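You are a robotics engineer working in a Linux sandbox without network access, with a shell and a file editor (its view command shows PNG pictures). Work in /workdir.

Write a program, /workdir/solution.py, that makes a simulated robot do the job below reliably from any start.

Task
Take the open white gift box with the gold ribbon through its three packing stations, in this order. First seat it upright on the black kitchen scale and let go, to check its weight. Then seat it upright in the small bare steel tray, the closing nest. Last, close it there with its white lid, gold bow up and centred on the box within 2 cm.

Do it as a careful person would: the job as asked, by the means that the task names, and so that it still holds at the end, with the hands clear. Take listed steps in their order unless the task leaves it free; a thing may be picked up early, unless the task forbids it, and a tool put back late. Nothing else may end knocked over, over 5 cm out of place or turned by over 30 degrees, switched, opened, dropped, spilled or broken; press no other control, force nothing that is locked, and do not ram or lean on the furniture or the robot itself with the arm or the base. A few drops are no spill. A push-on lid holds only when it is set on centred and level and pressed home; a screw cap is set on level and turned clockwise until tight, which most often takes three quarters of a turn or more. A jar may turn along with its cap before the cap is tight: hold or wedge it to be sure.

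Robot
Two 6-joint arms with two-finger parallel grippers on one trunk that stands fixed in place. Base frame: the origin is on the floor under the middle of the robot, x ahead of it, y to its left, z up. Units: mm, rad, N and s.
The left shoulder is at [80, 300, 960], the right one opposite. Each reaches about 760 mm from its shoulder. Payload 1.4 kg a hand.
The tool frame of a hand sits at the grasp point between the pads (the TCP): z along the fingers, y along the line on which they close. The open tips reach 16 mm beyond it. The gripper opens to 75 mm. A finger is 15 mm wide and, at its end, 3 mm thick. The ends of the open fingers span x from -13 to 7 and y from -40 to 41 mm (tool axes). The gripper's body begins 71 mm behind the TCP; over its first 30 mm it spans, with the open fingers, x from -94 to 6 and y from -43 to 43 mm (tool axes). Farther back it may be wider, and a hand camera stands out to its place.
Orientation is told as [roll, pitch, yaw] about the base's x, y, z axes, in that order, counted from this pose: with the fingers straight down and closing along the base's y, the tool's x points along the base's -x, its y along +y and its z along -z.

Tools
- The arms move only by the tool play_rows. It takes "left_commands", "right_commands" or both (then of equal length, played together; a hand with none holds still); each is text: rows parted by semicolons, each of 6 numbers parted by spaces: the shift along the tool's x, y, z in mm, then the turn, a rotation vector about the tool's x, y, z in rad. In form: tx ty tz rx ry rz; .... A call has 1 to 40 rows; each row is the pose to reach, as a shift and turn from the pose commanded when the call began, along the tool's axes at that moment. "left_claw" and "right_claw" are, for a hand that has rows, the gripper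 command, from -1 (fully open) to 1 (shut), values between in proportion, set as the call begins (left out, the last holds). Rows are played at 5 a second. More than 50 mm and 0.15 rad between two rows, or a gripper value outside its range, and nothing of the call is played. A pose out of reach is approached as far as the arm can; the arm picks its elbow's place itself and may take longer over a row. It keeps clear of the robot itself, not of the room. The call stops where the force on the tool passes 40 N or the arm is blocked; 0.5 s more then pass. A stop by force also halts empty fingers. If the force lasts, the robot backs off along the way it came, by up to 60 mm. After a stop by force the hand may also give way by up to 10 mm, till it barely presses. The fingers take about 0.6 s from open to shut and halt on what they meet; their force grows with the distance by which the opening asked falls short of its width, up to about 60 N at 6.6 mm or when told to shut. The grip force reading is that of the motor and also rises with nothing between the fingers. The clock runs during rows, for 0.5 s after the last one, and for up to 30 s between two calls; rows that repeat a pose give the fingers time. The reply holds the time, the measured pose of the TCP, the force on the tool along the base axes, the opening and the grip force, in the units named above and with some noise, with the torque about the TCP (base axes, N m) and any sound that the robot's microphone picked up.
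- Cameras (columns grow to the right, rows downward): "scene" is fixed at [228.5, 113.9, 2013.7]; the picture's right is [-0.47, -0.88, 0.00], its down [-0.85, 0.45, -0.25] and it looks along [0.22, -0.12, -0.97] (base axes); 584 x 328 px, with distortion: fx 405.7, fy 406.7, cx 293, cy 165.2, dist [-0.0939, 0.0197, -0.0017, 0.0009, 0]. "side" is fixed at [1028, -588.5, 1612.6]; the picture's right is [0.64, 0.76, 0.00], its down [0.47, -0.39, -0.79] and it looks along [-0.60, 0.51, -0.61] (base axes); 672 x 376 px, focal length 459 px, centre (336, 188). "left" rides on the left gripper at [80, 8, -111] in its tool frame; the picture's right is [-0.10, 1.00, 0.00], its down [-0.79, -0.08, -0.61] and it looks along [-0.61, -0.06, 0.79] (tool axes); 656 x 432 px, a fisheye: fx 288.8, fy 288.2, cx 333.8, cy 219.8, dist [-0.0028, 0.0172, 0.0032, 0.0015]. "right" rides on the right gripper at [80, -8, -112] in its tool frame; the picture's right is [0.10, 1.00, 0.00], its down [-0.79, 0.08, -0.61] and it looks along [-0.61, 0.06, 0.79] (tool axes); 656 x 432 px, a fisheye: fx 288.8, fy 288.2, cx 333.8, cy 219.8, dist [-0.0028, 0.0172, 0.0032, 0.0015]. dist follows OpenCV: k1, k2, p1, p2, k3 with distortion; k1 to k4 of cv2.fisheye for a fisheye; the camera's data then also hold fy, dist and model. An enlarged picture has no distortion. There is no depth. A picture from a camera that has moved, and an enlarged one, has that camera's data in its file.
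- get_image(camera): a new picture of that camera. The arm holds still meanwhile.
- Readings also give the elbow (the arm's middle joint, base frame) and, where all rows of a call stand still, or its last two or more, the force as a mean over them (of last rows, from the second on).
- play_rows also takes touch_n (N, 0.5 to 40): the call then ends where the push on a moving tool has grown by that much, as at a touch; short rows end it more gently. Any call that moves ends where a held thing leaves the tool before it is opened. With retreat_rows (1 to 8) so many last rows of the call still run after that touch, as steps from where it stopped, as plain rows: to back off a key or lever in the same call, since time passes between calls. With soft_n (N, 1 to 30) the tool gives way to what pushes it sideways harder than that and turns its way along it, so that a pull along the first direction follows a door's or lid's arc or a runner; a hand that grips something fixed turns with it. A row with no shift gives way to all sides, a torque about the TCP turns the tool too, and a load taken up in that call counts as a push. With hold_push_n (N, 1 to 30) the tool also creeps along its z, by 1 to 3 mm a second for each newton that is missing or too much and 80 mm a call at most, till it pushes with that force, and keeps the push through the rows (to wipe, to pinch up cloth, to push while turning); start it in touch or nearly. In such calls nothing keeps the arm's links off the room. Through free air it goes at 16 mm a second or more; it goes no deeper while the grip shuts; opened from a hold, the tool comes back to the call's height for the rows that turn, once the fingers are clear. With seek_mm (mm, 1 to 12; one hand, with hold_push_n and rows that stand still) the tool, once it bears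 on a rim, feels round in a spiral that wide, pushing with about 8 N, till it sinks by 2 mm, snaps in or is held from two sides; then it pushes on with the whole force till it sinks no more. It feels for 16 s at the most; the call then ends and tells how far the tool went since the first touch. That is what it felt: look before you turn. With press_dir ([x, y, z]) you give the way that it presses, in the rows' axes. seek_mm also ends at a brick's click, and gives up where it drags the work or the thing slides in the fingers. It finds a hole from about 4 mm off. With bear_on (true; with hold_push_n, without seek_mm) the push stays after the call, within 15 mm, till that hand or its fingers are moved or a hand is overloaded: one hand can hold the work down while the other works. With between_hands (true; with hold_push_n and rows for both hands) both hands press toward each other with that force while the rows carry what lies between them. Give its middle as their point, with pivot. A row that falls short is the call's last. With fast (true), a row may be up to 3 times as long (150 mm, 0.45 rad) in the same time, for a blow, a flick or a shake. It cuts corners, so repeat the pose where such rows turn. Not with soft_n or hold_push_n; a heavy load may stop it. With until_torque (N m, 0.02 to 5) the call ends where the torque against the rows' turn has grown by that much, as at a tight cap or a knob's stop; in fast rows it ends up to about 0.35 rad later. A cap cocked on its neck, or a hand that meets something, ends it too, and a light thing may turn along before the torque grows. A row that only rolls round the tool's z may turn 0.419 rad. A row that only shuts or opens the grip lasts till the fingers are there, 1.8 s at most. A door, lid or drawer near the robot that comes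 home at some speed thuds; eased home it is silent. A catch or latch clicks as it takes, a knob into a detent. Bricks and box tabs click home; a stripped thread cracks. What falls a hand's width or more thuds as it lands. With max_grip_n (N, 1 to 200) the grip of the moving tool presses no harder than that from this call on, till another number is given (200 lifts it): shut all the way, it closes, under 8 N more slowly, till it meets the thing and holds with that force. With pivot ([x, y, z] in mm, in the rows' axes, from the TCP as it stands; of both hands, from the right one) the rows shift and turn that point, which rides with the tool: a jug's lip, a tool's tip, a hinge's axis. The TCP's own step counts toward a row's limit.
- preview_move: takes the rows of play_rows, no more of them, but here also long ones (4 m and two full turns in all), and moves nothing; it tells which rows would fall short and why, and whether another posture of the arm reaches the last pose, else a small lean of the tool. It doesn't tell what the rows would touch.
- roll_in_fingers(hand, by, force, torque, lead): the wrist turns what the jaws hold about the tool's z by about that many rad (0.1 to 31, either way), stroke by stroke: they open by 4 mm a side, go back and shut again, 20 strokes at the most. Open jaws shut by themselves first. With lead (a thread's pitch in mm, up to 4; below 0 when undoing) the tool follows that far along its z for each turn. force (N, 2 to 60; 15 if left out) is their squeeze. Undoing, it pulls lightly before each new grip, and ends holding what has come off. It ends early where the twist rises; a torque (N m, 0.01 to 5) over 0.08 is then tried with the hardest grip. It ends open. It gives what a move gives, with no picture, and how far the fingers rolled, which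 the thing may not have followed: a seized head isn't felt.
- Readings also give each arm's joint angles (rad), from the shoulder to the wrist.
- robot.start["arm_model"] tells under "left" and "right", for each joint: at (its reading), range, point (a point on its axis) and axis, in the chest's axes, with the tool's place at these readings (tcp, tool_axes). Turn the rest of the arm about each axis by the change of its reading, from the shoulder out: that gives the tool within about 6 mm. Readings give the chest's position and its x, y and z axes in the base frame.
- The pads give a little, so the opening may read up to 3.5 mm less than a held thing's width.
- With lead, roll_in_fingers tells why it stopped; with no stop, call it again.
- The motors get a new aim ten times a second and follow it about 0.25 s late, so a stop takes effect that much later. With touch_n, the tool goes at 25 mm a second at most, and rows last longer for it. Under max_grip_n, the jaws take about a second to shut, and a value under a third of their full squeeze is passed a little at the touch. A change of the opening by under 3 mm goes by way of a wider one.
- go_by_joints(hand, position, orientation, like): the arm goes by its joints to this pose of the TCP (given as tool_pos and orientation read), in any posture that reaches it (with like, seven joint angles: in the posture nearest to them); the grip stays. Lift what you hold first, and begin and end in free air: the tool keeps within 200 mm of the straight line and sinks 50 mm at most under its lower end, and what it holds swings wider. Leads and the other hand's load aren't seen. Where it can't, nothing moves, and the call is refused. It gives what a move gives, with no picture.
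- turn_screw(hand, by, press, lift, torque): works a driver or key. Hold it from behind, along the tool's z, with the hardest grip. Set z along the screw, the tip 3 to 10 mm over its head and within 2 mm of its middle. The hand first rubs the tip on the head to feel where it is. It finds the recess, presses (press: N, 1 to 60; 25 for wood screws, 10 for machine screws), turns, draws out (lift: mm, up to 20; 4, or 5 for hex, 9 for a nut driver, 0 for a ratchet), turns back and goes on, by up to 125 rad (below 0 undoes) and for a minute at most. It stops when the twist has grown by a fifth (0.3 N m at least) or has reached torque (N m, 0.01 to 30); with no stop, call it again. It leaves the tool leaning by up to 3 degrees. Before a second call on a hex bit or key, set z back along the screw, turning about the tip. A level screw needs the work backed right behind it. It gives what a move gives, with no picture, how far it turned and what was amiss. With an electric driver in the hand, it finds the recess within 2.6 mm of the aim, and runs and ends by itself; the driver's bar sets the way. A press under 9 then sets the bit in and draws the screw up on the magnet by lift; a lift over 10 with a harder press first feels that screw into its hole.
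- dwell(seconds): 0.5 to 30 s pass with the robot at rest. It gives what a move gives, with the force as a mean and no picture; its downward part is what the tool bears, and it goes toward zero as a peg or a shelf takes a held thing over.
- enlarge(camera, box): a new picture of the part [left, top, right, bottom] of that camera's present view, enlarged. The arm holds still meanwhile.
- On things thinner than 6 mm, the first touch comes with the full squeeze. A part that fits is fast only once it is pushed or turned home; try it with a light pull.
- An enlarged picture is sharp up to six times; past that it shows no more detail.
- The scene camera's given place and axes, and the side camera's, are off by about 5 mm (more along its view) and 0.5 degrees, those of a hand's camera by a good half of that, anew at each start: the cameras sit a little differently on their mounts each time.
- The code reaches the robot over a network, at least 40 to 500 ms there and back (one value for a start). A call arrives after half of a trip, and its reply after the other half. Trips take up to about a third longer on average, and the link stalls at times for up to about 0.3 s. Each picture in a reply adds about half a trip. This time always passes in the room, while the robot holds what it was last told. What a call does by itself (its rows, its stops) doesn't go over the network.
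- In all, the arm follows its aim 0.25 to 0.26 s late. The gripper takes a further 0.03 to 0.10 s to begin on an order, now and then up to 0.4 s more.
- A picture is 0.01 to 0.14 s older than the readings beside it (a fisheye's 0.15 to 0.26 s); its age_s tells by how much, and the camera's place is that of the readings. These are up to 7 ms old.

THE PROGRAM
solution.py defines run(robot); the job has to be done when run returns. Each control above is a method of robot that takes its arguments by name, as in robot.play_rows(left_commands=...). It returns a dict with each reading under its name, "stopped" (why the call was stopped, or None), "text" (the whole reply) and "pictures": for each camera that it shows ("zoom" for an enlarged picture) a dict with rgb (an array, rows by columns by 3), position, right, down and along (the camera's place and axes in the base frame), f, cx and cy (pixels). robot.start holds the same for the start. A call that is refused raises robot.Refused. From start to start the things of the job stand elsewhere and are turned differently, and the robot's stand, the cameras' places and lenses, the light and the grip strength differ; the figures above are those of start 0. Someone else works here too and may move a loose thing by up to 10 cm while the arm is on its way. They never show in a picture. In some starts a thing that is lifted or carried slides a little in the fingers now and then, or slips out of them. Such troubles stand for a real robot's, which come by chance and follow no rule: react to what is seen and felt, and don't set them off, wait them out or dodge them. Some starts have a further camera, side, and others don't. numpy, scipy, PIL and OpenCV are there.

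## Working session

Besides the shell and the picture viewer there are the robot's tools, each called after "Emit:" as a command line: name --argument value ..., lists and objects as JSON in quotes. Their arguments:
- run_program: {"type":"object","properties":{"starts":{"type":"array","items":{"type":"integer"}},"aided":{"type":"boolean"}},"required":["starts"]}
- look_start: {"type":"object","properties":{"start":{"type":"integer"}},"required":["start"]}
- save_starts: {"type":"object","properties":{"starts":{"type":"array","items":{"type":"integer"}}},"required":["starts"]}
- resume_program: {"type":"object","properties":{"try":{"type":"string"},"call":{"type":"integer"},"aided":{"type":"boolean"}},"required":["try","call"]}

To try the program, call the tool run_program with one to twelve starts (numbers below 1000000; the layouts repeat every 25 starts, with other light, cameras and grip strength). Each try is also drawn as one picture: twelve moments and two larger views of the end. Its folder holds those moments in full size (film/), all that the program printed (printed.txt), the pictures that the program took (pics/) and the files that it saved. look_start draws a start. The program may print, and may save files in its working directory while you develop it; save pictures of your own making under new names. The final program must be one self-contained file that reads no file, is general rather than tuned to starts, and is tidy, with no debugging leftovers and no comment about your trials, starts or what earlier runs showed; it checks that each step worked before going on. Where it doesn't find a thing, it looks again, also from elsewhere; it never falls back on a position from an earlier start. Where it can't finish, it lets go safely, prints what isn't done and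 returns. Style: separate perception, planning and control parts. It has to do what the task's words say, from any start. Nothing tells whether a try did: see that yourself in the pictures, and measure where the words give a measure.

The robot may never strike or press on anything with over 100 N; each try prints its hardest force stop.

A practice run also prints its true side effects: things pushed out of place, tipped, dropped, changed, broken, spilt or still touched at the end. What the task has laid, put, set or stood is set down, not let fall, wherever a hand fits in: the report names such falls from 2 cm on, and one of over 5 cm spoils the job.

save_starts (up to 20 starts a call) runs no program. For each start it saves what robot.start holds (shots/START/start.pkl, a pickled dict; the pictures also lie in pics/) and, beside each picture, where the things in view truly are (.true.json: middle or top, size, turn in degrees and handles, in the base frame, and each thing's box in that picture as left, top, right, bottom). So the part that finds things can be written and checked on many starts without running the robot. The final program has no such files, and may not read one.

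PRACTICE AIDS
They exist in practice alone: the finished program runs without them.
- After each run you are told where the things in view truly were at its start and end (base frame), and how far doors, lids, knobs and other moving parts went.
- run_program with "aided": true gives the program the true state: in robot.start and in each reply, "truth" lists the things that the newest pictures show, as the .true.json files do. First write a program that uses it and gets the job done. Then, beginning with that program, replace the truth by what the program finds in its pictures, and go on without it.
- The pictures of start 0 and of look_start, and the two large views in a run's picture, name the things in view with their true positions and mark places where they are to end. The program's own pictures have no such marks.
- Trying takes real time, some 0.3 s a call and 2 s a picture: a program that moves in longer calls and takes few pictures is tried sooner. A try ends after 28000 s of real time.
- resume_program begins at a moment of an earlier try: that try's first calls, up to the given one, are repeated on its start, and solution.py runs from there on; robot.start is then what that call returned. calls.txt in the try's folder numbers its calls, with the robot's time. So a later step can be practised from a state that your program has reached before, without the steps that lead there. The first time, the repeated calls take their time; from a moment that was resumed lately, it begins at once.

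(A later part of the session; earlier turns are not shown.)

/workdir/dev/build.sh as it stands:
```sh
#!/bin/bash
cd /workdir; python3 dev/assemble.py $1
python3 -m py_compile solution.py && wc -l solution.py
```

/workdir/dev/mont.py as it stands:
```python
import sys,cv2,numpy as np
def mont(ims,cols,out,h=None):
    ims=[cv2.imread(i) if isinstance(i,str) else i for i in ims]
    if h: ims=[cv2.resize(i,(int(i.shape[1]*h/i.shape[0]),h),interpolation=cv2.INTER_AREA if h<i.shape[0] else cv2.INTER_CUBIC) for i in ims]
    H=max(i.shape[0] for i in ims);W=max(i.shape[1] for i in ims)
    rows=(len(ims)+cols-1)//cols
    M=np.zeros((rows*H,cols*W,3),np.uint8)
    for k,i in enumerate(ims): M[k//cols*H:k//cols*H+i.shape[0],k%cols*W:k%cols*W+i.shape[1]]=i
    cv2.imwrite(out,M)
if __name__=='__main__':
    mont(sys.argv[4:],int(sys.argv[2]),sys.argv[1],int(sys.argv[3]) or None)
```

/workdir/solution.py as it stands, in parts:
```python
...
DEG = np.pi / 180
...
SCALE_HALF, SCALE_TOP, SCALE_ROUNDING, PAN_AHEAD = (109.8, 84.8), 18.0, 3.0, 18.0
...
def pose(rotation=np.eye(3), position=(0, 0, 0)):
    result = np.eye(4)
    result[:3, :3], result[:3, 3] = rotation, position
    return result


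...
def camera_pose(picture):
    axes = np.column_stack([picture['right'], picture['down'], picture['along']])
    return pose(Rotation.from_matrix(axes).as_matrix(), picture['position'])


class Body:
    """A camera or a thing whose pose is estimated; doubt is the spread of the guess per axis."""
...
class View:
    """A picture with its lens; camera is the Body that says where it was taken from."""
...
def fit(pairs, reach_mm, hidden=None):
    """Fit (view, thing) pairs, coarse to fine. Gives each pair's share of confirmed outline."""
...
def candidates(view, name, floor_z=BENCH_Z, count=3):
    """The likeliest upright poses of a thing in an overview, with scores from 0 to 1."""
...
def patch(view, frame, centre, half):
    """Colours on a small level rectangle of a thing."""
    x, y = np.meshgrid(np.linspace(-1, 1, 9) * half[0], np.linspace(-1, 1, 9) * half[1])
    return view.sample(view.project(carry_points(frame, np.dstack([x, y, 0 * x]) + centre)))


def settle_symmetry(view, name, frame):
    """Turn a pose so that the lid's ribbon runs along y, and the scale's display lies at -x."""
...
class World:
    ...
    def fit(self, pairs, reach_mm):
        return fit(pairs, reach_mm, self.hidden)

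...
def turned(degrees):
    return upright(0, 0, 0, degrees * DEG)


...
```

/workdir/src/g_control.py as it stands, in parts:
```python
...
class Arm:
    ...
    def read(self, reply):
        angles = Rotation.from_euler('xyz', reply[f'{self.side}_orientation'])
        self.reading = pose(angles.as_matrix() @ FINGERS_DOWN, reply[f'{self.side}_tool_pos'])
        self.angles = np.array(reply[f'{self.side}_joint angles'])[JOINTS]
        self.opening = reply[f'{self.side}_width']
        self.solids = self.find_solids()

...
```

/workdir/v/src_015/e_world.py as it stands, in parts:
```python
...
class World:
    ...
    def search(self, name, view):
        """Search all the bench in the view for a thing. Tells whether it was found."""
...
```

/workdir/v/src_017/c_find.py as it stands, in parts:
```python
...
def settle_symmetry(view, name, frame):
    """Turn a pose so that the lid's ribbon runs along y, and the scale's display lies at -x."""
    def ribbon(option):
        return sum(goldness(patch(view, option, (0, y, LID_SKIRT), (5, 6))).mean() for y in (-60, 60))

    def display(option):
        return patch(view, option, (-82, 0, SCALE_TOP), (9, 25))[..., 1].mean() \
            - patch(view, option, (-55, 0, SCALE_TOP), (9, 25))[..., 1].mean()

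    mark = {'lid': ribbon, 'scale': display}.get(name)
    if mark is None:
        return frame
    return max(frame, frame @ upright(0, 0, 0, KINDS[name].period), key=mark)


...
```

View /workdir/v/m.png

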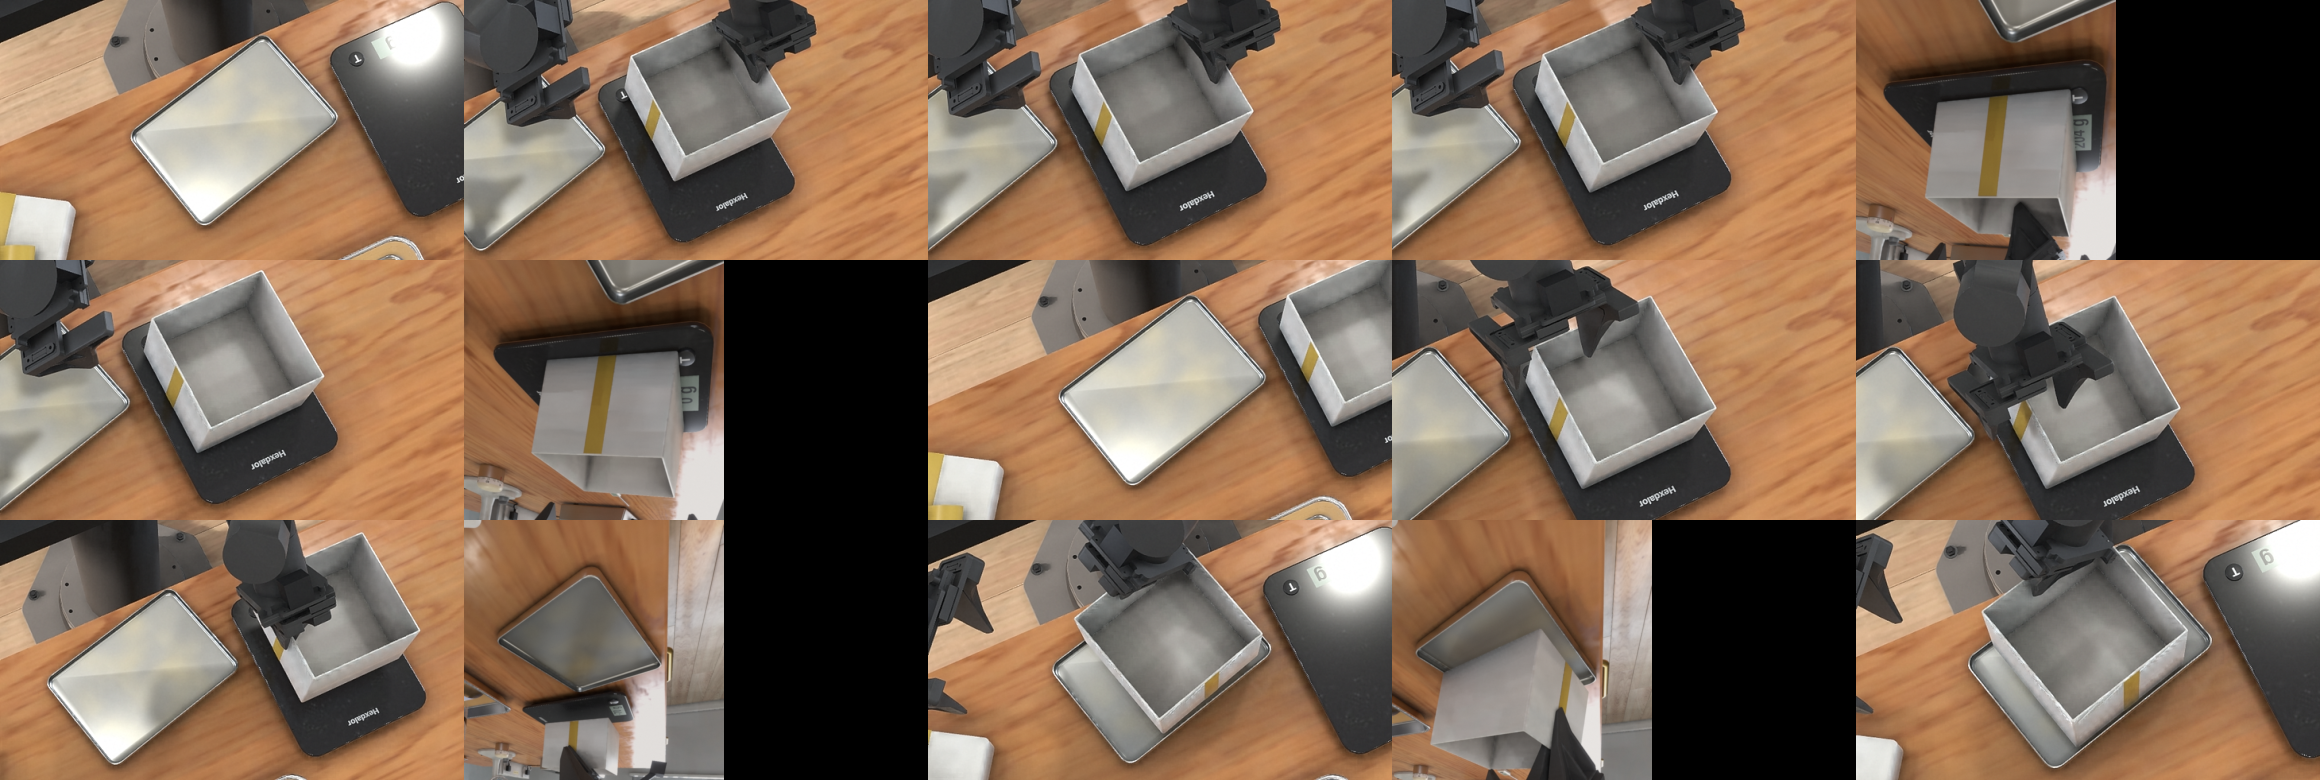

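```bash
cd /workdir; ls runs/018_start104/pics/*.json | head -3; cat runs/018_start104/pics/007_zoom.json | tr -d ' \n' | cut -c1-500; echo; cat > dev/t20.py <<'EOF'
import sys, json, glob, os, pickle
sys.path.insert(0, '/workdir')
from solution import *
from PIL import Image
def load(p):
    d = json.load(open(p.replace('.png', '.json'))); d['rgb'] = np.array(Image.open(p).convert('RGB')); return d
rows = []
for run in sorted(glob.glob('runs/01[2-8]_*')):
    zs = sorted(glob.glob(run + '/pics/*_zoom.png')); ss = sorted(glob.glob(run + '/pics/*_scene.png'))
    if not zs: continue
    pic = load(zs[0]); cam = Body(camera_pose(pic)); view = View(pic, cam)
    over = View(load(ss[1]), cam)
    score, guess = candidates(over, 'scale')[0]
    thing = Body(guess, (12, 12, 15), np.array([0, 0, 5]) * DEG, scale_edges)
    share = fit([(view, thing)], 12)[0]
    if share < 0.6: continue
    right = thing.pose if thing.pose[0, 0] > 0 else thing.pose @ turned(180)
    old = settle_symmetry(view, 'scale', right)[0, 0] > 0
    def green(option, c, half):
        r, g, b = np.moveaxis(patch(view, option, (*c, SCALE_TOP), half) + 12, -1, 0)
        return g - (r + b) / 2
    def mark(option):
        return np.percentile(green(option, (-82, 0), (9, 25)), 70) - np.median(green(option, (-55, 0), (9, 25)))
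    rows.append((run[5:], old, mark(right), mark(right @ turned(180))))
print(len(rows), 'old wrong:', [r[0] for r in rows if not r[1]])
print('near end', np.round(sorted(r[2] for r in rows)[:12], 1), np.median([r[2] for r in rows]))
print('far end', np.round(sorted(r[3] for r in rows)[-8:], 1))
print('least margins', [(r[0], round(r[2] - r[3], 1)) for r in sorted(rows, key=lambda r: r[2] - r[3])[:6]])
EOF
OMP_NUM_THREADS=1 python3 dev/t20.py
```

```text
runs/018_start104/pics/000_left.json
runs/018_start104/pics/000_right.json
runs/018_start104/pics/000_scene.json
{"position":[753.7,-210.1,1951.7],"right":[0.4301,0.9028,0.0],"down":[0.844,-0.4021,-0.355],"along":[-0.3205,0.1527,-0.9349],"f":1085.0,"cx":112.0,"cy":120.1,"age_s":0.085}

64 old wrong: ['018_start104']
near end [ 0.5  7.   7.   9.3  9.8 10.3 10.4 10.4 10.4 11.  11.5 11.5] 13.871866
far end [1.5 1.6 1.6 1.6 1.7 1.8 1.8 1.9]
least margins [('018_start104', np.float32(-0.3)), ('017_start20', np.float32(5.5)), ('015_start20', np.float32(5.6)), ('012_start3', np.float32(8.5)), ('012_start10', np.float32(9.2)), ('012_start1', np.float32(9.4))]
```

```bash
cd /workdir; for r in 106 112; do ls runs/018_start$r/pics/*.png | xargs -n1 basename | sed 's/.png//; s/_zoom/z/' | tr '\n' ' '; echo; done
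```

```text
000_left 000_right 000_scene 000_side 006_scene 007z 008_scene 009z 010_scene 011z 012_scene 013z 014z 015z 016_scene 017z 018z 019z 020z 021z 025_right 027_left 030_left 031z 034_left 035z 044z 045z 049z 050z 052z 054z 056z 057z 065z 066z 068z 070z 071z 072z 076_right 079_left 081_left 082z 085_left 086z 093z 094z 098z 099z 101z 102z 103z 104z 107z 108z 110z 111z 113z 114z 122z 123z 125z 126z 127z 128z 129_scene 130z 131z 132z 136_right 138_left 140_left 141z 144_left 145z 152z 153z 156z 157z 160z 161z 163z 164z 166z 167z 169z 170z 173z 174z 176z 177z 184z 185z 187z 188z 189z 190z 192_scene 193z 194z 195z 198_left 201_right 203_right 204z 206_right 207z 212z 213z 216z 217z 220z 221z 223z 224z 226z 227z 233z 234z 
000_left 000_right 000_scene 000_side 006_scene 007z 008_scene 009z 010_scene 011z 012_scene 013z 014z 015z 016z 017z 021_right 023_left 026_left 027z 029_left 030z 036z 037z 041z 042z 044z 045z 048z 049z 057z 058z 060z 061z 062z 063z 068_right 070_left 073_left 074z 076_left 077z 082z 083z 087z 088z 090z 091z 094z 095z 097z 098z 106z 107z 109z 110z 111z 112z 116_left 118_right 121_right 122z 124_right 125z 134z 135z 139z 140z 142z 143z 145z 146z 148z 150z 157z 158z 160z 161z 162z 163z 167_left 169_right 171_right 172z 175_right 176z 180z 181z 185z 186z 188z 189z 191z 192z 195z 196z 198z 199z 205z 206z 
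```

```bash
cd /workdir/runs; python3 ../dev/mont.py ../v/m.png 6 250 018_start106/pics/{052,054,056,057,065,066,068,113,114,122,123,125}_zoom.png 018_start112/pics/{094,095,097,098,106,107,109,148,150,157,158,160}_zoom.png; python3 -c "
from PIL import Image; i=Image.open('/workdir/v/m.png'); print(i.size); i.thumbnail((2000,2000)); i.save('/workdir/v/m.png')"
```

```text
(2676, 1000)
```

View /workdir/v/m.png

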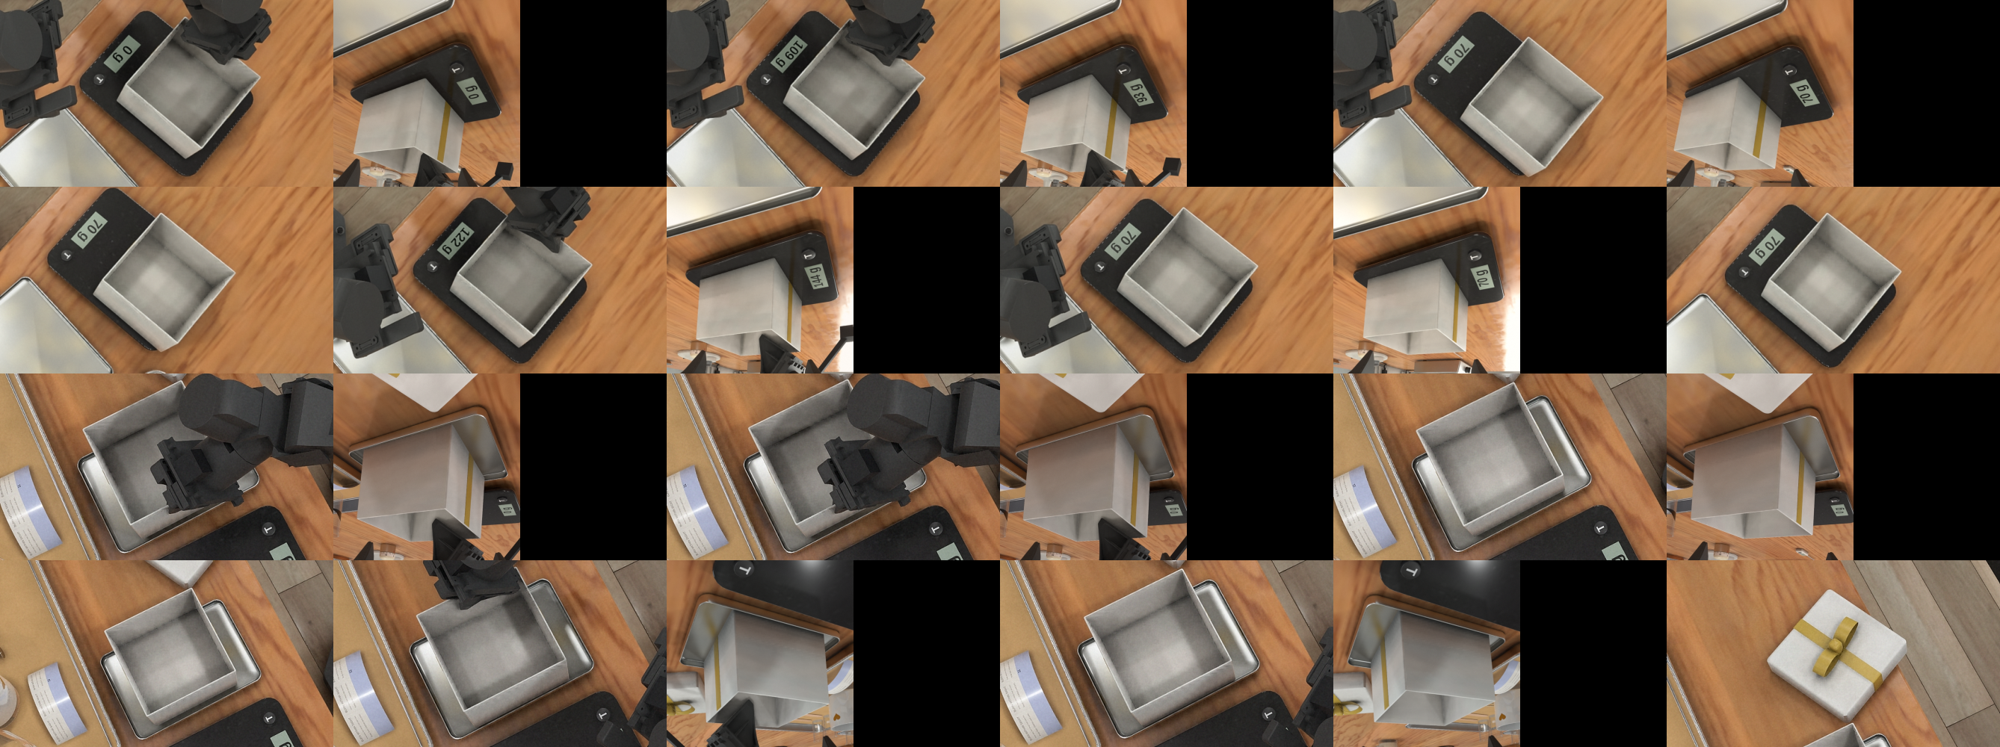

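```bash
cd /workdir; python3 - <<'EOF'
def sub(path, old, new):
    s = open(path).read(); assert s.count(old) == 1, (path, old, s.count(old)); open(path, 'w').write(s.replace(old, new))
sub('src/c_find.py', '''    """Turn a pose so that the lid's ribbon runs along y, and the scale's display lies at -x."""
''', '''    """Turn a pose so that the lid's ribbon runs along y, and the scale's display lies at -x.

    A scale stands with its display and its key toward whoever works at the bench."""
''')
sub('src/c_find.py', '''    def display(option):
        return patch(view, option, (-82, 0, SCALE_TOP), (9, 25))[..., 1].mean() \\
            - patch(view, option, (-55, 0, SCALE_TOP), (9, 25))[..., 1].mean()

    mark = {'lid': ribbon, 'scale': display}.get(name)
''', '''    def facing(option):
        return option[0, 0]

    mark = {'lid': ribbon, 'scale': facing}.get(name)
''')
EOF
dev/build.sh clean; python3 - <<'EOF'
import json, glob, collections
c = collections.Counter()
for f in glob.glob('/workdir/shots/*/pics/*scene*.true.json'):
    d = json.load(open(f)); d = d if isinstance(d, list) else d.get('things', d.get('truth'))
    for t in d:
        if t['name'] == 'kitchen scale': c[t.get('yaw')] += 1
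print(c)
EOF
```

```text
1707 solution.py
Counter({-90.0: 27})
```

Emit:
run_program --starts '[113,114,115,116,117,118,119,120,121,122,123,124]'

```text
start 113: the program ran to its end; ended at 195 s after 155 calls; force stops 0; side effects: none; picture: runs/019_start113/film.png
truly, at the start (base frame, mm): gift box middle [606.0, 390.0, 958.0], turned 41.0 degrees; kitchen scale pan top [578.0, 200.0, 928.0], turned -90.0 degrees; drip tray top [525.0, -21.0, 912.0], turned 33.0 degrees; box lid middle [539.0, -276.0, 936.0], turned 16.0 degrees; kitchen scale tare button middle [474.0, 145.0, 929.0], slid to -0.0 (shut 0.0, open 2.0); kitchen scale middle [560.0, 200.0, 919.0], turned -90.0 degrees; label drawer middle [587.0, 230.0, 829.0], slid to 0.0 (shut 0.0, open 300.0); drip tray middle [527.0, -24.0, 915.0], turned 33.0 degrees; tool drawer middle [587.0, -530.0, 829.0], slid to 0.0 (shut 0.0, open 300.0)
truly, at the end (base frame, mm): gift box middle [530.0, -24.0, 962.0], turned -57.0 degrees; kitchen scale pan top [578.0, 200.0, 928.0], turned -90.0 degrees; drip tray top [526.0, -22.0, 912.0], turned 33.0 degrees; box lid middle [531.0, -25.0, 1011.0], turned 32.0 degrees; kitchen scale tare button middle [474.0, 145.0, 929.0], slid to -0.0 (shut 0.0, open 2.0); kitchen scale middle [560.0, 200.0, 919.0], turned -90.0 degrees
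truly, parts that move: kitchen scale tare button slides from 0 (shut) to 2 (open) mm: -0 at the start, -0 to -0 on the way, -0 at the end; label drawer slides from 0 (shut) to 300 (open) mm: 0 at the start, 0 to 0 on the way, 0 at the end; tool drawer slides from 0 (shut) to 300 (open) mm: 0 at the start, 0 to 0 on the way, 0 at the end; thermometer key slides from 0 (shut) to 2 (open) mm: -0 at the start, -0 to -0 on the way, -0 at the end; dial turns from 0 (shut) to 355 (open) degrees: 0 at the start, 0 to 0 on the way, 0 at the end; wick drawer slides from 0 (shut) to 300 (open) mm: 0 at the start, 0 to 0 on the way, 0 at the end
Trouble: the left hand does not see the box where it was.

start 114: the program ran to its end; ended at 185 s after 143 calls; force stops 0; side effects: none; picture: runs/019_start114/film.png
truly, at the start (base frame, mm): gift box middle [524.0, 152.0, 958.0], turned -44.0 degrees; kitchen scale pan top [628.0, -50.0, 928.0], turned -90.0 degrees; drip tray top [563.0, -274.0, 912.0], turned -12.0 degrees; box lid middle [565.0, -485.0, 936.0], turned 16.0 degrees; drip tray middle [562.0, -277.0, 915.0], turned -12.0 degrees; kitchen scale tare button middle [524.0, -105.0, 929.0], slid to -0.0 (shut 0.0, open 2.0); probe thermometer middle [750.0, 460.0, 917.0], turned -90.0 degrees; kitchen scale middle [610.0, -50.0, 919.0], turned -90.0 degrees; label drawer middle [637.0, -20.0, 829.0], slid to 0.0 (shut 0.0, open 300.0); wick drawer middle [637.0, 670.0, 829.0], slid to 0.0 (shut 0.0, open 300.0)
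truly, at the end (base frame, mm): gift box middle [571.0, -277.0, 962.0], turned -12.0 degrees; kitchen scale pan top [628.0, -50.0, 928.0], turned -90.0 degrees; drip tray top [563.0, -274.0, 912.0], turned -12.0 degrees; box lid middle [571.0, -276.0, 1011.0], turned -12.0 degrees; drip tray middle [562.0, -277.0, 915.0], turned -12.0 degrees
truly, parts that move: kitchen scale tare button slides from 0 (shut) to 2 (open) mm: -0 at the start, -0 to -0 on the way, -0 at the end; label drawer slides from 0 (shut) to 300 (open) mm: 0 at the start, 0 to 0 on the way, 0 at the end; wick drawer slides from 0 (shut) to 300 (open) mm: 0 at the start, 0 to 0 on the way, 0 at the end; thermometer key slides from 0 (shut) to 2 (open) mm: -0 at the start, -0 to -0 on the way, -0 at the end; tool drawer slides from 0 (shut) to 300 (open) mm: 0 at the start, 0 to 0 on the way, 0 at the end

start 115: the program ran to its end; ended at 203 s after 156 calls; force stops 0; side effects: none; picture: runs/019_start115/film.png
truly, at the start (base frame, mm): gift box middle [444.0, 455.0, 958.0], turned -139.0 degrees; kitchen scale pan top [528.0, 150.0, 928.0], turned -90.0 degrees; drip tray top [478.0, -156.0, 912.0], turned -90.0 degrees; box lid middle [510.0, -365.0, 936.0], turned -79.0 degrees; tool drawer middle [537.0, -580.0, 829.0], slid to 0.0 (shut 0.0, open 300.0); drip tray middle [475.0, -156.0, 915.0], turned -90.0 degrees
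truly, at the end (base frame, mm): gift box middle [477.0, -159.0, 962.0], turned -180.0 degrees; kitchen scale pan top [528.0, 150.0, 928.0], turned -90.0 degrees; drip tray top [479.0, -156.0, 912.0], turned -90.0 degrees; box lid middle [478.0, -159.0, 1011.0], turned 0.0 degrees; drip tray middle [476.0, -156.0, 915.0], turned -90.0 degrees; kitchen scale tare button middle [424.0, 95.0, 929.0], slid to -0.0 (shut 0.0, open 2.0); kitchen scale middle [510.0, 150.0, 919.0], turned -90.0 degrees; tool drawer middle [537.0, -580.0, 829.0], slid to 0.0 (shut 0.0, open 300.0)
truly, parts that move: tool drawer slides from 0 (shut) to 300 (open) mm: 0 at the start, 0 to 0 on the way, 0 at the end; kitchen scale tare button slides from 0 (shut) to 2 (open) mm: -0 at the start, -0 to -0 on the way, -0 at the end; label drawer slides from 0 (shut) to 300 (open) mm: 0 at the start, 0 to 0 on the way, 0 at the end; thermometer key slides from 0 (shut) to 2 (open) mm: -0 at the start, -0 to -0 on the way, -0 at the end; wick drawer slides from 0 (shut) to 300 (open) mm: 0 at the start, 0 to 0 on the way, 0 at the end

start 116: the program ran to its end; ended at 260 s after 201 calls; force stops 0; side effects: none; picture: runs/019_start116/film.png
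truly, at the start (base frame, mm): gift box middle [504.0, 351.0, 958.0], turned 105.0 degrees; kitchen scale pan top [578.0, 150.0, 928.0], turned -90.0 degrees; drip tray top [507.0, -58.0, 912.0], turned 154.0 degrees; box lid middle [468.0, -321.0, 936.0], turned 46.0 degrees; tool drawer middle [587.0, -580.0, 829.0], slid to 0.0 (shut 0.0, open 300.0)
truly, at the end (base frame, mm): gift box middle [512.0, -55.0, 962.0], turned 64.0 degrees; kitchen scale pan top [578.0, 150.0, 928.0], turned -90.0 degrees; drip tray top [507.0, -58.0, 912.0], turned 154.0 degrees; box lid middle [513.0, -55.0, 1011.0], turned 64.0 degrees; kitchen scale tare button middle [474.0, 95.0, 929.0], slid to -0.0 (shut 0.0, open 2.0)
truly, parts that move: tool drawer slides from 0 (shut) to 300 (open) mm: 0 at the start, 0 to 0 on the way, 0 at the end; kitchen scale tare button slides from 0 (shut) to 2 (open) mm: -0 at the start, -0 to -0 on the way, -0 at the end; label drawer slides from 0 (shut) to 300 (open) mm: 0 at the start, 0 to 0 on the way, 0 at the end; thermometer key slides from 0 (shut) to 2 (open) mm: -0 at the start, -0 to -0 on the way, -0 at the end; dial turns from 0 (shut) to 355 (open) degrees: 0 at the start, 0 to 0 on the way, 0 at the end
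Trouble: the left hand does not see the box where it was.

start 117: the program ran to its end; ended at 253 s after 140 calls; force stops 0; side effects: none; picture: runs/019_start117/film.png
truly, at the start (base frame, mm): gift box middle [520.0, 321.0, 958.0], turned -52.0 degrees; kitchen scale pan top [578.0, 100.0, 928.0], turned -90.0 degrees; drip tray top [529.0, -113.0, 912.0], turned 1.0 degrees; box lid middle [498.0, -443.0, 936.0], turned -142.0 degrees; drip tray middle [529.0, -116.0, 915.0], turned 1.0 degrees; kitchen scale tare button middle [474.0, 45.0, 929.0], slid to -0.0 (shut 0.0, open 2.0); kitchen scale middle [560.0, 100.0, 919.0], turned -90.0 degrees; label drawer middle [587.0, 130.0, 829.0], slid to 0.0 (shut 0.0, open 300.0); tool drawer middle [587.0, -630.0, 829.0], slid to 0.0 (shut 0.0, open 300.0); thermometer key middle [700.0, 512.0, 924.0], slid to -0.0 (shut 0.0, open 2.0)
truly, at the end (base frame, mm): gift box middle [534.0, -115.0, 962.0], turned -89.0 degrees; kitchen scale pan top [578.0, 100.0, 928.0], turned -90.0 degrees; drip tray top [529.0, -113.0, 912.0], turned 1.0 degrees; box lid middle [535.0, -115.0, 1011.0], turned -179.0 degrees
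truly, parts that move: kitchen scale tare button slides from 0 (shut) to 2 (open) mm: -0 at the start, -0 to -0 on the way, -0 at the end; label drawer slides from 0 (shut) to 300 (open) mm: 0 at the start, 0 to 0 on the way, 0 at the end; tool drawer slides from 0 (shut) to 300 (open) mm: 0 at the start, 0 to 0 on the way, 0 at the end; thermometer key slides from 0 (shut) to 2 (open) mm: -0 at the start, -0 to -0 on the way, -0 at the end

start 118: the program ran to its end; ended at 188 s after 139 calls; force stops 0; side effects: none; picture: runs/019_start118/film.png
truly, at the start (base frame, mm): gift box middle [522.0, 457.0, 958.0], turned 125.0 degrees; kitchen scale pan top [528.0, 150.0, 928.0], turned -90.0 degrees; drip tray top [458.0, -45.0, 912.0], turned -10.0 degrees; box lid middle [476.0, -251.0, 936.0], turned -10.0 degrees; kitchen scale tare button middle [424.0, 95.0, 929.0], slid to -0.0 (shut 0.0, open 2.0); kitchen scale middle [510.0, 150.0, 919.0], turned -90.0 degrees; label drawer middle [537.0, 180.0, 829.0], slid to 0.0 (shut 0.0, open 300.0); tool drawer middle [537.0, -580.0, 829.0], slid to 0.0 (shut 0.0, open 300.0); drip tray middle [457.0, -48.0, 915.0], turned -10.0 degrees; probe thermometer middle [650.0, 660.0, 917.0], turned -90.0 degrees
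truly, at the end (base frame, mm): gift box middle [460.0, -48.0, 962.0], turned 81.0 degrees; kitchen scale pan top [528.0, 150.0, 928.0], turned -90.0 degrees; drip tray top [457.0, -45.0, 912.0], turned -10.0 degrees; box lid middle [460.0, -49.0, 1011.0], turned -9.0 degrees; kitchen scale tare button middle [424.0, 95.0, 929.0], slid to -0.0 (shut 0.0, open 2.0); kitchen scale middle [510.0, 150.0, 919.0], turned -90.0 degrees; tool drawer middle [537.0, -580.0, 829.0], slid to 0.0 (shut 0.0, open 300.0)
truly, parts that move: kitchen scale tare button slides from 0 (shut) to 2 (open) mm: -0 at the start, -0 to -0 on the way, -0 at the end; label drawer slides from 0 (shut) to 300 (open) mm: 0 at the start, 0 to 0 on the way, 0 at the end; tool drawer slides from 0 (shut) to 300 (open) mm: 0 at the start, 0 to 0 on the way, 0 at the end; thermometer key slides from 0 (shut) to 2 (open) mm: -0 at the start, -0 to -0 on the way, -0 at the end; wick drawer slides from 0 (shut) to 300 (open) mm: 0 at the start, 0 to 0 on the way, 0 at the end

start 119: the program ran to its end; ended at 205 s after 147 calls; force stops 0; side effects: none; picture: runs/019_start119/film.png
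truly, at the start (base frame, mm): gift box middle [475.0, 431.0, 958.0], turned -68.0 degrees; kitchen scale pan top [528.0, 150.0, 928.0], turned -90.0 degrees; drip tray top [460.0, -63.0, 912.0], turned -171.0 degrees; box lid middle [480.0, -313.0, 936.0], turned -54.0 degrees; tool drawer middle [537.0, -580.0, 829.0], slid to 0.0 (shut 0.0, open 300.0)
truly, at the end (base frame, mm): gift box middle [462.0, -58.0, 962.0], turned -81.0 degrees; kitchen scale pan top [528.0, 150.0, 928.0], turned -90.0 degrees; drip tray top [461.0, -63.0, 912.0], turned -171.0 degrees; box lid middle [462.0, -57.0, 1011.0], turned 9.0 degrees; kitchen scale tare button middle [424.0, 95.0, 929.0], slid to -0.0 (shut 0.0, open 2.0); kitchen scale middle [510.0, 150.0, 919.0], turned -90.0 degrees; tool drawer middle [537.0, -580.0, 829.0], slid to 0.0 (shut 0.0, open 300.0)
truly, parts that move: tool drawer slides from 0 (shut) to 300 (open) mm: 0 at the start, 0 to 0 on the way, 0 at the end; kitchen scale tare button slides from 0 (shut) to 2 (open) mm: -0 at the start, -0 to -0 on the way, -0 at the end; label drawer slides from 0 (shut) to 300 (open) mm: 0 at the start, 0 to 0 on the way, 0 at the end; wick drawer slides from 0 (shut) to 300 (open) mm: 0 at the start, 0 to 0 on the way, 0 at the end; thermometer key slides from 0 (shut) to 2 (open) mm: -0 at the start, -0 to -0 on the way, -0 at the end

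start 120: the program ran to its end; ended at 258 s after 162 calls; force stops 0; side effects: none; picture: runs/019_start120/film.png
truly, at the start (base frame, mm): gift box middle [580.0, 375.0, 958.0], turned -95.0 degrees; kitchen scale pan top [528.0, 200.0, 928.0], turned -90.0 degrees; drip tray top [484.0, -10.0, 912.0], turned -153.0 degrees; box lid middle [452.0, -239.0, 936.0], turned 147.0 degrees; kitchen scale tare button middle [424.0, 145.0, 929.0], slid to -0.0 (shut 0.0, open 2.0); kitchen scale middle [510.0, 200.0, 919.0], turned -90.0 degrees; label drawer middle [537.0, 230.0, 829.0], slid to 0.0 (shut 0.0, open 300.0); tool drawer middle [537.0, -530.0, 829.0], slid to 0.0 (shut 0.0, open 300.0); drip tray middle [483.0, -7.0, 915.0], turned -153.0 degrees
truly, at the end (base frame, mm): gift box middle [484.0, -8.0, 962.0], turned -153.0 degrees; kitchen scale pan top [528.0, 200.0, 928.0], turned -90.0 degrees; drip tray top [484.0, -10.0, 912.0], turned -153.0 degrees; box lid middle [484.0, -9.0, 1011.0], turned -153.0 degrees; kitchen scale tare button middle [424.0, 145.0, 929.0], slid to -0.0 (shut 0.0, open 2.0); kitchen scale middle [510.0, 200.0, 919.0], turned -90.0 degrees; tool drawer middle [537.0, -530.0, 829.0], slid to 0.0 (shut 0.0, open 300.0); label drawer middle [537.0, 230.0, 829.0], slid to 0.0 (shut 0.0, open 300.0)
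truly, parts that move: kitchen scale tare button slides from 0 (shut) to 2 (open) mm: -0 at the start, -0 to -0 on the way, -0 at the end; label drawer slides from 0 (shut) to 300 (open) mm: 0 at the start, 0 to 0 on the way, 0 at the end; tool drawer slides from 0 (shut) to 300 (open) mm: 0 at the start, 0 to 0 on the way, 0 at the end; thermometer key slides from 0 (shut) to 2 (open) mm: -0 at the start, -0 to -0 on the way, -0 at the end; dial turns from 0 (shut) to 355 (open) degrees: 0 at the start, 0 to 0 on the way, 0 at the end
Trouble: the left hand does not see the box where it was.

start 121: the program ran to its end; ended at 231 s after 164 calls; force stops 0; side effects: none; picture: runs/019_start121/film.png
truly, at the start (base frame, mm): gift box middle [642.0, 352.0, 958.0], turned -16.0 degrees; kitchen scale pan top [578.0, 100.0, 928.0], turned -90.0 degrees; drip tray top [538.0, -90.0, 912.0], turned 169.0 degrees; box lid middle [511.0, -299.0, 936.0], turned 49.0 degrees; kitchen scale tare button middle [474.0, 45.0, 929.0], slid to -0.0 (shut 0.0, open 2.0); drip tray middle [539.0, -87.0, 915.0], turned 169.0 degrees; kitchen scale middle [560.0, 100.0, 919.0], turned -90.0 degrees; label drawer middle [587.0, 130.0, 829.0], slid to 0.0 (shut 0.0, open 300.0); tool drawer middle [587.0, -630.0, 829.0], slid to 0.0 (shut 0.0, open 300.0); thermometer key middle [700.0, 512.0, 924.0], slid to -0.0 (shut 0.0, open 2.0)
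truly, at the end (base frame, mm): gift box middle [545.0, -88.0, 962.0], turned -10.0 degrees; kitchen scale pan top [578.0, 100.0, 928.0], turned -90.0 degrees; drip tray top [538.0, -90.0, 912.0], turned 169.0 degrees; box lid middle [545.0, -89.0, 1011.0], turned -11.0 degrees
truly, parts that move: kitchen scale tare button slides from 0 (shut) to 2 (open) mm: -0 at the start, -0 to -0 on the way, -0 at the end; label drawer slides from 0 (shut) to 300 (open) mm: 0 at the start, 0 to 0 on the way, 0 at the end; tool drawer slides from 0 (shut) to 300 (open) mm: 0 at the start, 0 to 0 on the way, 0 at the end; thermometer key slides from 0 (shut) to 2 (open) mm: -0 at the start, -0 to -0 on the way, -0 at the end
Trouble: the left hand does not see the box where it was.

start 122: the program ran to its end; ended at 243 s after 145 calls; force stops 0; side effects: none; picture: runs/019_start122/film.png
truly, at the start (base frame, mm): gift box middle [534.0, 337.0, 958.0], turned -93.0 degrees; kitchen scale pan top [578.0, 100.0, 928.0], turned -90.0 degrees; drip tray top [519.0, -110.0, 912.0], turned 15.0 degrees; box lid middle [479.0, -435.0, 936.0], turned 100.0 degrees; drip tray middle [520.0, -113.0, 915.0], turned 15.0 degrees; kitchen scale tare button middle [474.0, 45.0, 929.0], slid to -0.0 (shut 0.0, open 2.0); probe thermometer middle [700.0, 610.0, 917.0], turned -90.0 degrees; wick drawer middle [587.0, 820.0, 829.0], slid to 0.0 (shut 0.0, open 300.0); tool drawer middle [587.0, -630.0, 829.0], slid to 0.0 (shut 0.0, open 300.0)
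truly, at the end (base frame, mm): gift box middle [524.0, -112.0, 962.0], turned -165.0 degrees; kitchen scale pan top [578.0, 100.0, 928.0], turned -90.0 degrees; drip tray top [519.0, -110.0, 912.0], turned 15.0 degrees; box lid middle [524.0, -111.0, 1011.0], turned -165.0 degrees
truly, parts that move: kitchen scale tare button slides from 0 (shut) to 2 (open) mm: -0 at the start, -0 to -0 on the way, -0 at the end; wick drawer slides from 0 (shut) to 300 (open) mm: 0 at the start, 0 to 0 on the way, 0 at the end; tool drawer slides from 0 (shut) to 300 (open) mm: 0 at the start, 0 to 0 on the way, 0 at the end; label drawer slides from 0 (shut) to 300 (open) mm: 0 at the start, 0 to 0 on the way, 0 at the end; thermometer key slides from 0 (shut) to 2 (open) mm: -0 at the start, -0 to -0 on the way, -0 at the end

start 123: the program ran to its end; ended at 204 s after 170 calls; force stops 0; side effects: none; picture: runs/019_start123/film.png
truly, at the start (base frame, mm): gift box middle [539.0, 370.0, 958.0], turned -166.0 degrees; kitchen scale pan top [528.0, 150.0, 928.0], turned -90.0 degrees; drip tray top [488.0, -120.0, 912.0], turned -85.0 degrees; box lid middle [481.0, -415.0, 936.0], turned -154.0 degrees; kitchen scale tare button middle [424.0, 95.0, 929.0], slid to -0.0 (shut 0.0, open 2.0); kitchen scale middle [510.0, 150.0, 919.0], turned -90.0 degrees; label drawer middle [537.0, 180.0, 829.0], slid to 0.0 (shut 0.0, open 300.0); tool drawer middle [537.0, -580.0, 829.0], slid to 0.0 (shut 0.0, open 300.0); drip tray middle [485.0, -120.0, 915.0], turned -85.0 degrees
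truly, at the end (base frame, mm): gift box middle [487.0, -112.0, 962.0], turned 96.0 degrees; kitchen scale pan top [528.0, 150.0, 928.0], turned -90.0 degrees; drip tray top [491.0, -118.0, 912.0], turned -85.0 degrees; box lid middle [488.0, -112.0, 1011.0], turned -174.0 degrees; kitchen scale tare button middle [424.0, 95.0, 929.0], slid to -0.0 (shut 0.0, open 2.0); kitchen scale middle [510.0, 150.0, 919.0], turned -90.0 degrees; drip tray middle [488.0, -118.0, 915.0], turned -85.0 degrees; tool drawer middle [537.0, -580.0, 829.0], slid to 0.0 (shut 0.0, open 300.0)
truly, parts that move: kitchen scale tare button slides from 0 (shut) to 2 (open) mm: -0 at the start, -0 to -0 on the way, -0 at the end; label drawer slides from 0 (shut) to 300 (open) mm: 0 at the start, 0 to 0 on the way, 0 at the end; tool drawer slides from 0 (shut) to 300 (open) mm: 0 at the start, 0 to 0 on the way, 0 at the end; thermometer key slides from 0 (shut) to 2 (open) mm: -0 at the start, -0 to -0 on the way, -0 at the end; dial turns from 0 (shut) to 355 (open) degrees: 0 at the start, 0 to 0 on the way, 0 at the end

start 124: the program ran to its end; ended at 181 s after 135 calls; force stops 0; side effects: none; picture: runs/019_start124/film.png
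truly, at the start (base frame, mm): gift box middle [492.0, 475.0, 958.0], turned -67.0 degrees; kitchen scale pan top [578.0, 200.0, 928.0], turned -90.0 degrees; drip tray top [473.0, -11.0, 912.0], turned 20.0 degrees; box lid middle [491.0, -341.0, 936.0], turned -158.0 degrees; drip tray middle [474.0, -14.0, 915.0], turned 20.0 degrees; tool drawer middle [587.0, -530.0, 829.0], slid to 0.0 (shut 0.0, open 300.0)
truly, at the end (base frame, mm): gift box middle [476.0, -12.0, 962.0], turned -70.0 degrees; kitchen scale pan top [578.0, 200.0, 928.0], turned -90.0 degrees; drip tray top [473.0, -11.0, 912.0], turned 20.0 degrees; box lid middle [477.0, -12.0, 1011.0], turned -161.0 degrees; kitchen scale tare button middle [474.0, 145.0, 929.0], slid to -0.0 (shut 0.0, open 2.0); kitchen scale middle [560.0, 200.0, 919.0], turned -90.0 degrees
truly, parts that move: tool drawer slides from 0 (shut) to 300 (open) mm: 0 at the start, 0 to 0 on the way, 0 at the end; kitchen scale tare button slides from 0 (shut) to 2 (open) mm: -0 at the start, -0 to -0 on the way, -0 at the end; label drawer slides from 0 (shut) to 300 (open) mm: 0 at the start, 0 to 0 on the way, 0 at the end; thermometer key slides from 0 (shut) to 2 (open) mm: -0 at the start, -0 to -0 on the way, -0 at the end; wick drawer slides from 0 (shut) to 300 (open) mm: 0 at the start, 0 to 0 on the way, 0 at the end
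```

```bash
cd /workdir; cat > dev/weighed.py <<'EOF'
import sys, glob, re
from PIL import Image, ImageDraw
runs = sorted(glob.glob(f'/workdir/runs/{sys.argv[1]}_*'))
W, H = 460, 230
sheet = Image.new('RGB', (W * 4, H * ((len(runs) + 3) // 4)))
for i, run in enumerate(runs):
    pics = sorted(glob.glob(run + '/pics/*.png'))[4:]
    first = next(k for k, p in enumerate(pics) if re.search('_(left|right)', p))
    streak = []
    for p in pics[first:]:
        if 'zoom' in p: streak.append(p)
        elif len(streak) >= 13: break
        else: streak = []
    back = 4 if 'scene' not in p else None
    if back is None:
        k = pics.index(p); back = 3
    x = 0
    for q in streak[-back - 2:-back]:
        im = Image.open(q).convert('RGB'); im.thumbnail((290 if x == 0 else W - x, H)); sheet.paste(im, (i % 4 * W + x, i // 4 * H)); x += im.width
    ImageDraw.Draw(sheet).text((i % 4 * W + 3, i // 4 * H + 3), run.split('start')[1], fill=(0, 255, 255))
sheet.save('/workdir/v/m.png')
EOF
python3 dev/weighed.py 019
```

```text
(no output)
```

View /workdir/v/m.png

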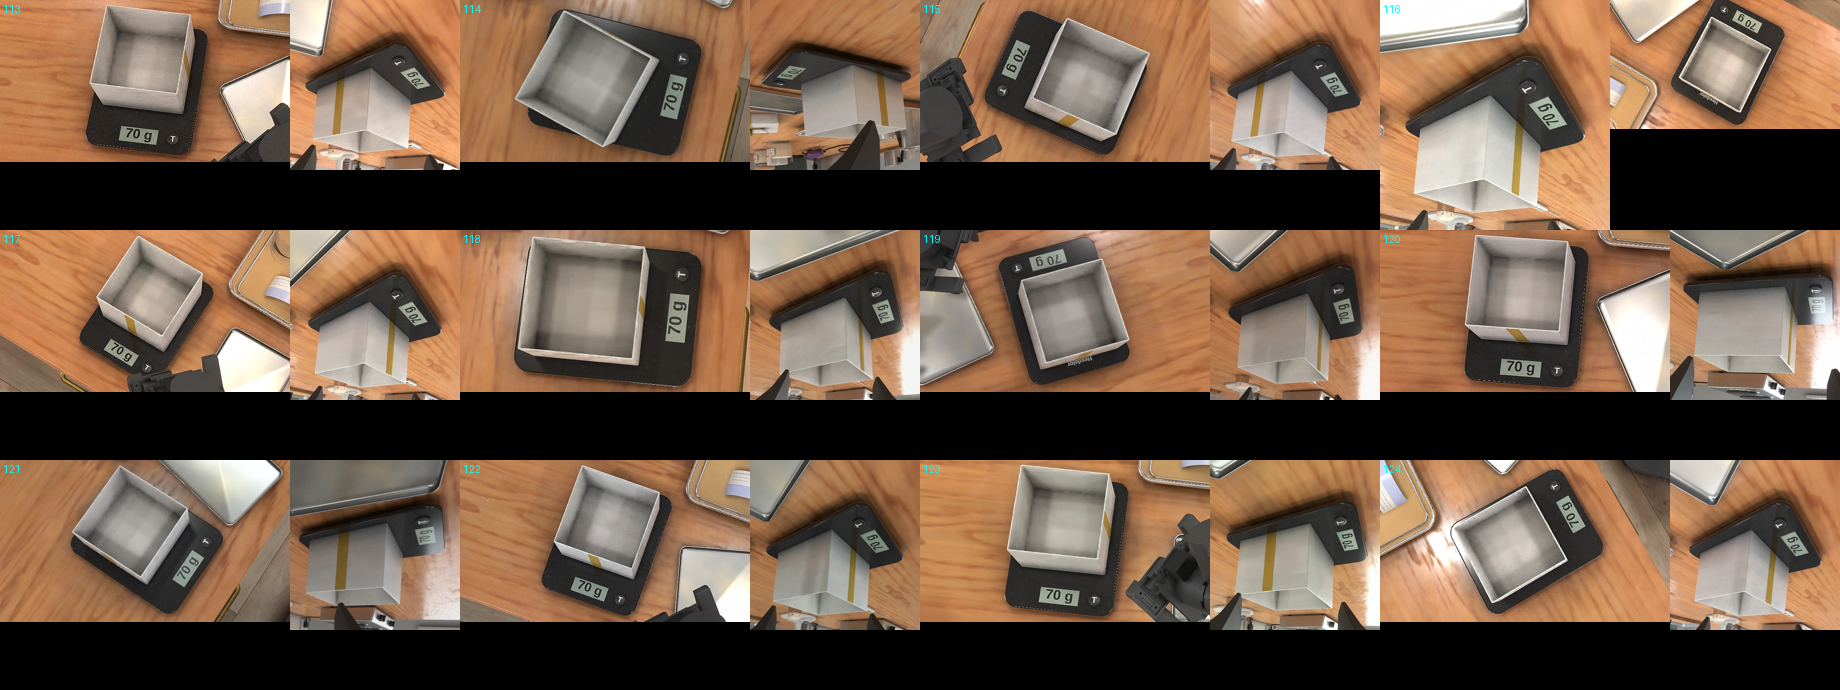

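Emit:
look_start --start 107

```text
time: 0.0
left_tool_pos: [267.2, 584.0, 887.3]
left_orientation: [0.007, 0.003, 0.001]
left_contact_force: [0.0, 0.8, -0.4]
left_moment: [0.02, 0.0, -0.01]
left_width: 75.1
left_grasp_force: 0.0
left_joint angles: [-0.845, 0.456, 0.0, 1.635, 1.047, 1.578, -0.843]
left_elbow: [150.1, 402.2, 1196.9]
right_tool_pos: [303.6, -302.2, 884.3]
right_orientation: [-0.005, 0.009, 0.0]
right_contact_force: [-0.2, -0.1, -0.4]
right_moment: [-0.05, -0.02, 0.01]
right_width: 75.1
right_grasp_force: 0.1
right_joint angles: [-0.003, 0.14, 0.0, 2.066, 0.944, 1.576, -0.003]
right_elbow: [117.0, -300.0, 1221.0]
chest position: [0.0, -0.0, 960.0]
chest axes: [[1.0, 0.0, 0.0], [0.0, 1.0, 0.0], [0.0, 0.0, 1.0]]
pictures: runs/020_start107/pics/000_scene.png, runs/020_start107/pics/000_right.png, runs/020_start107/pics/000_left.png, runs/020_start107/pics/000_side.png
```

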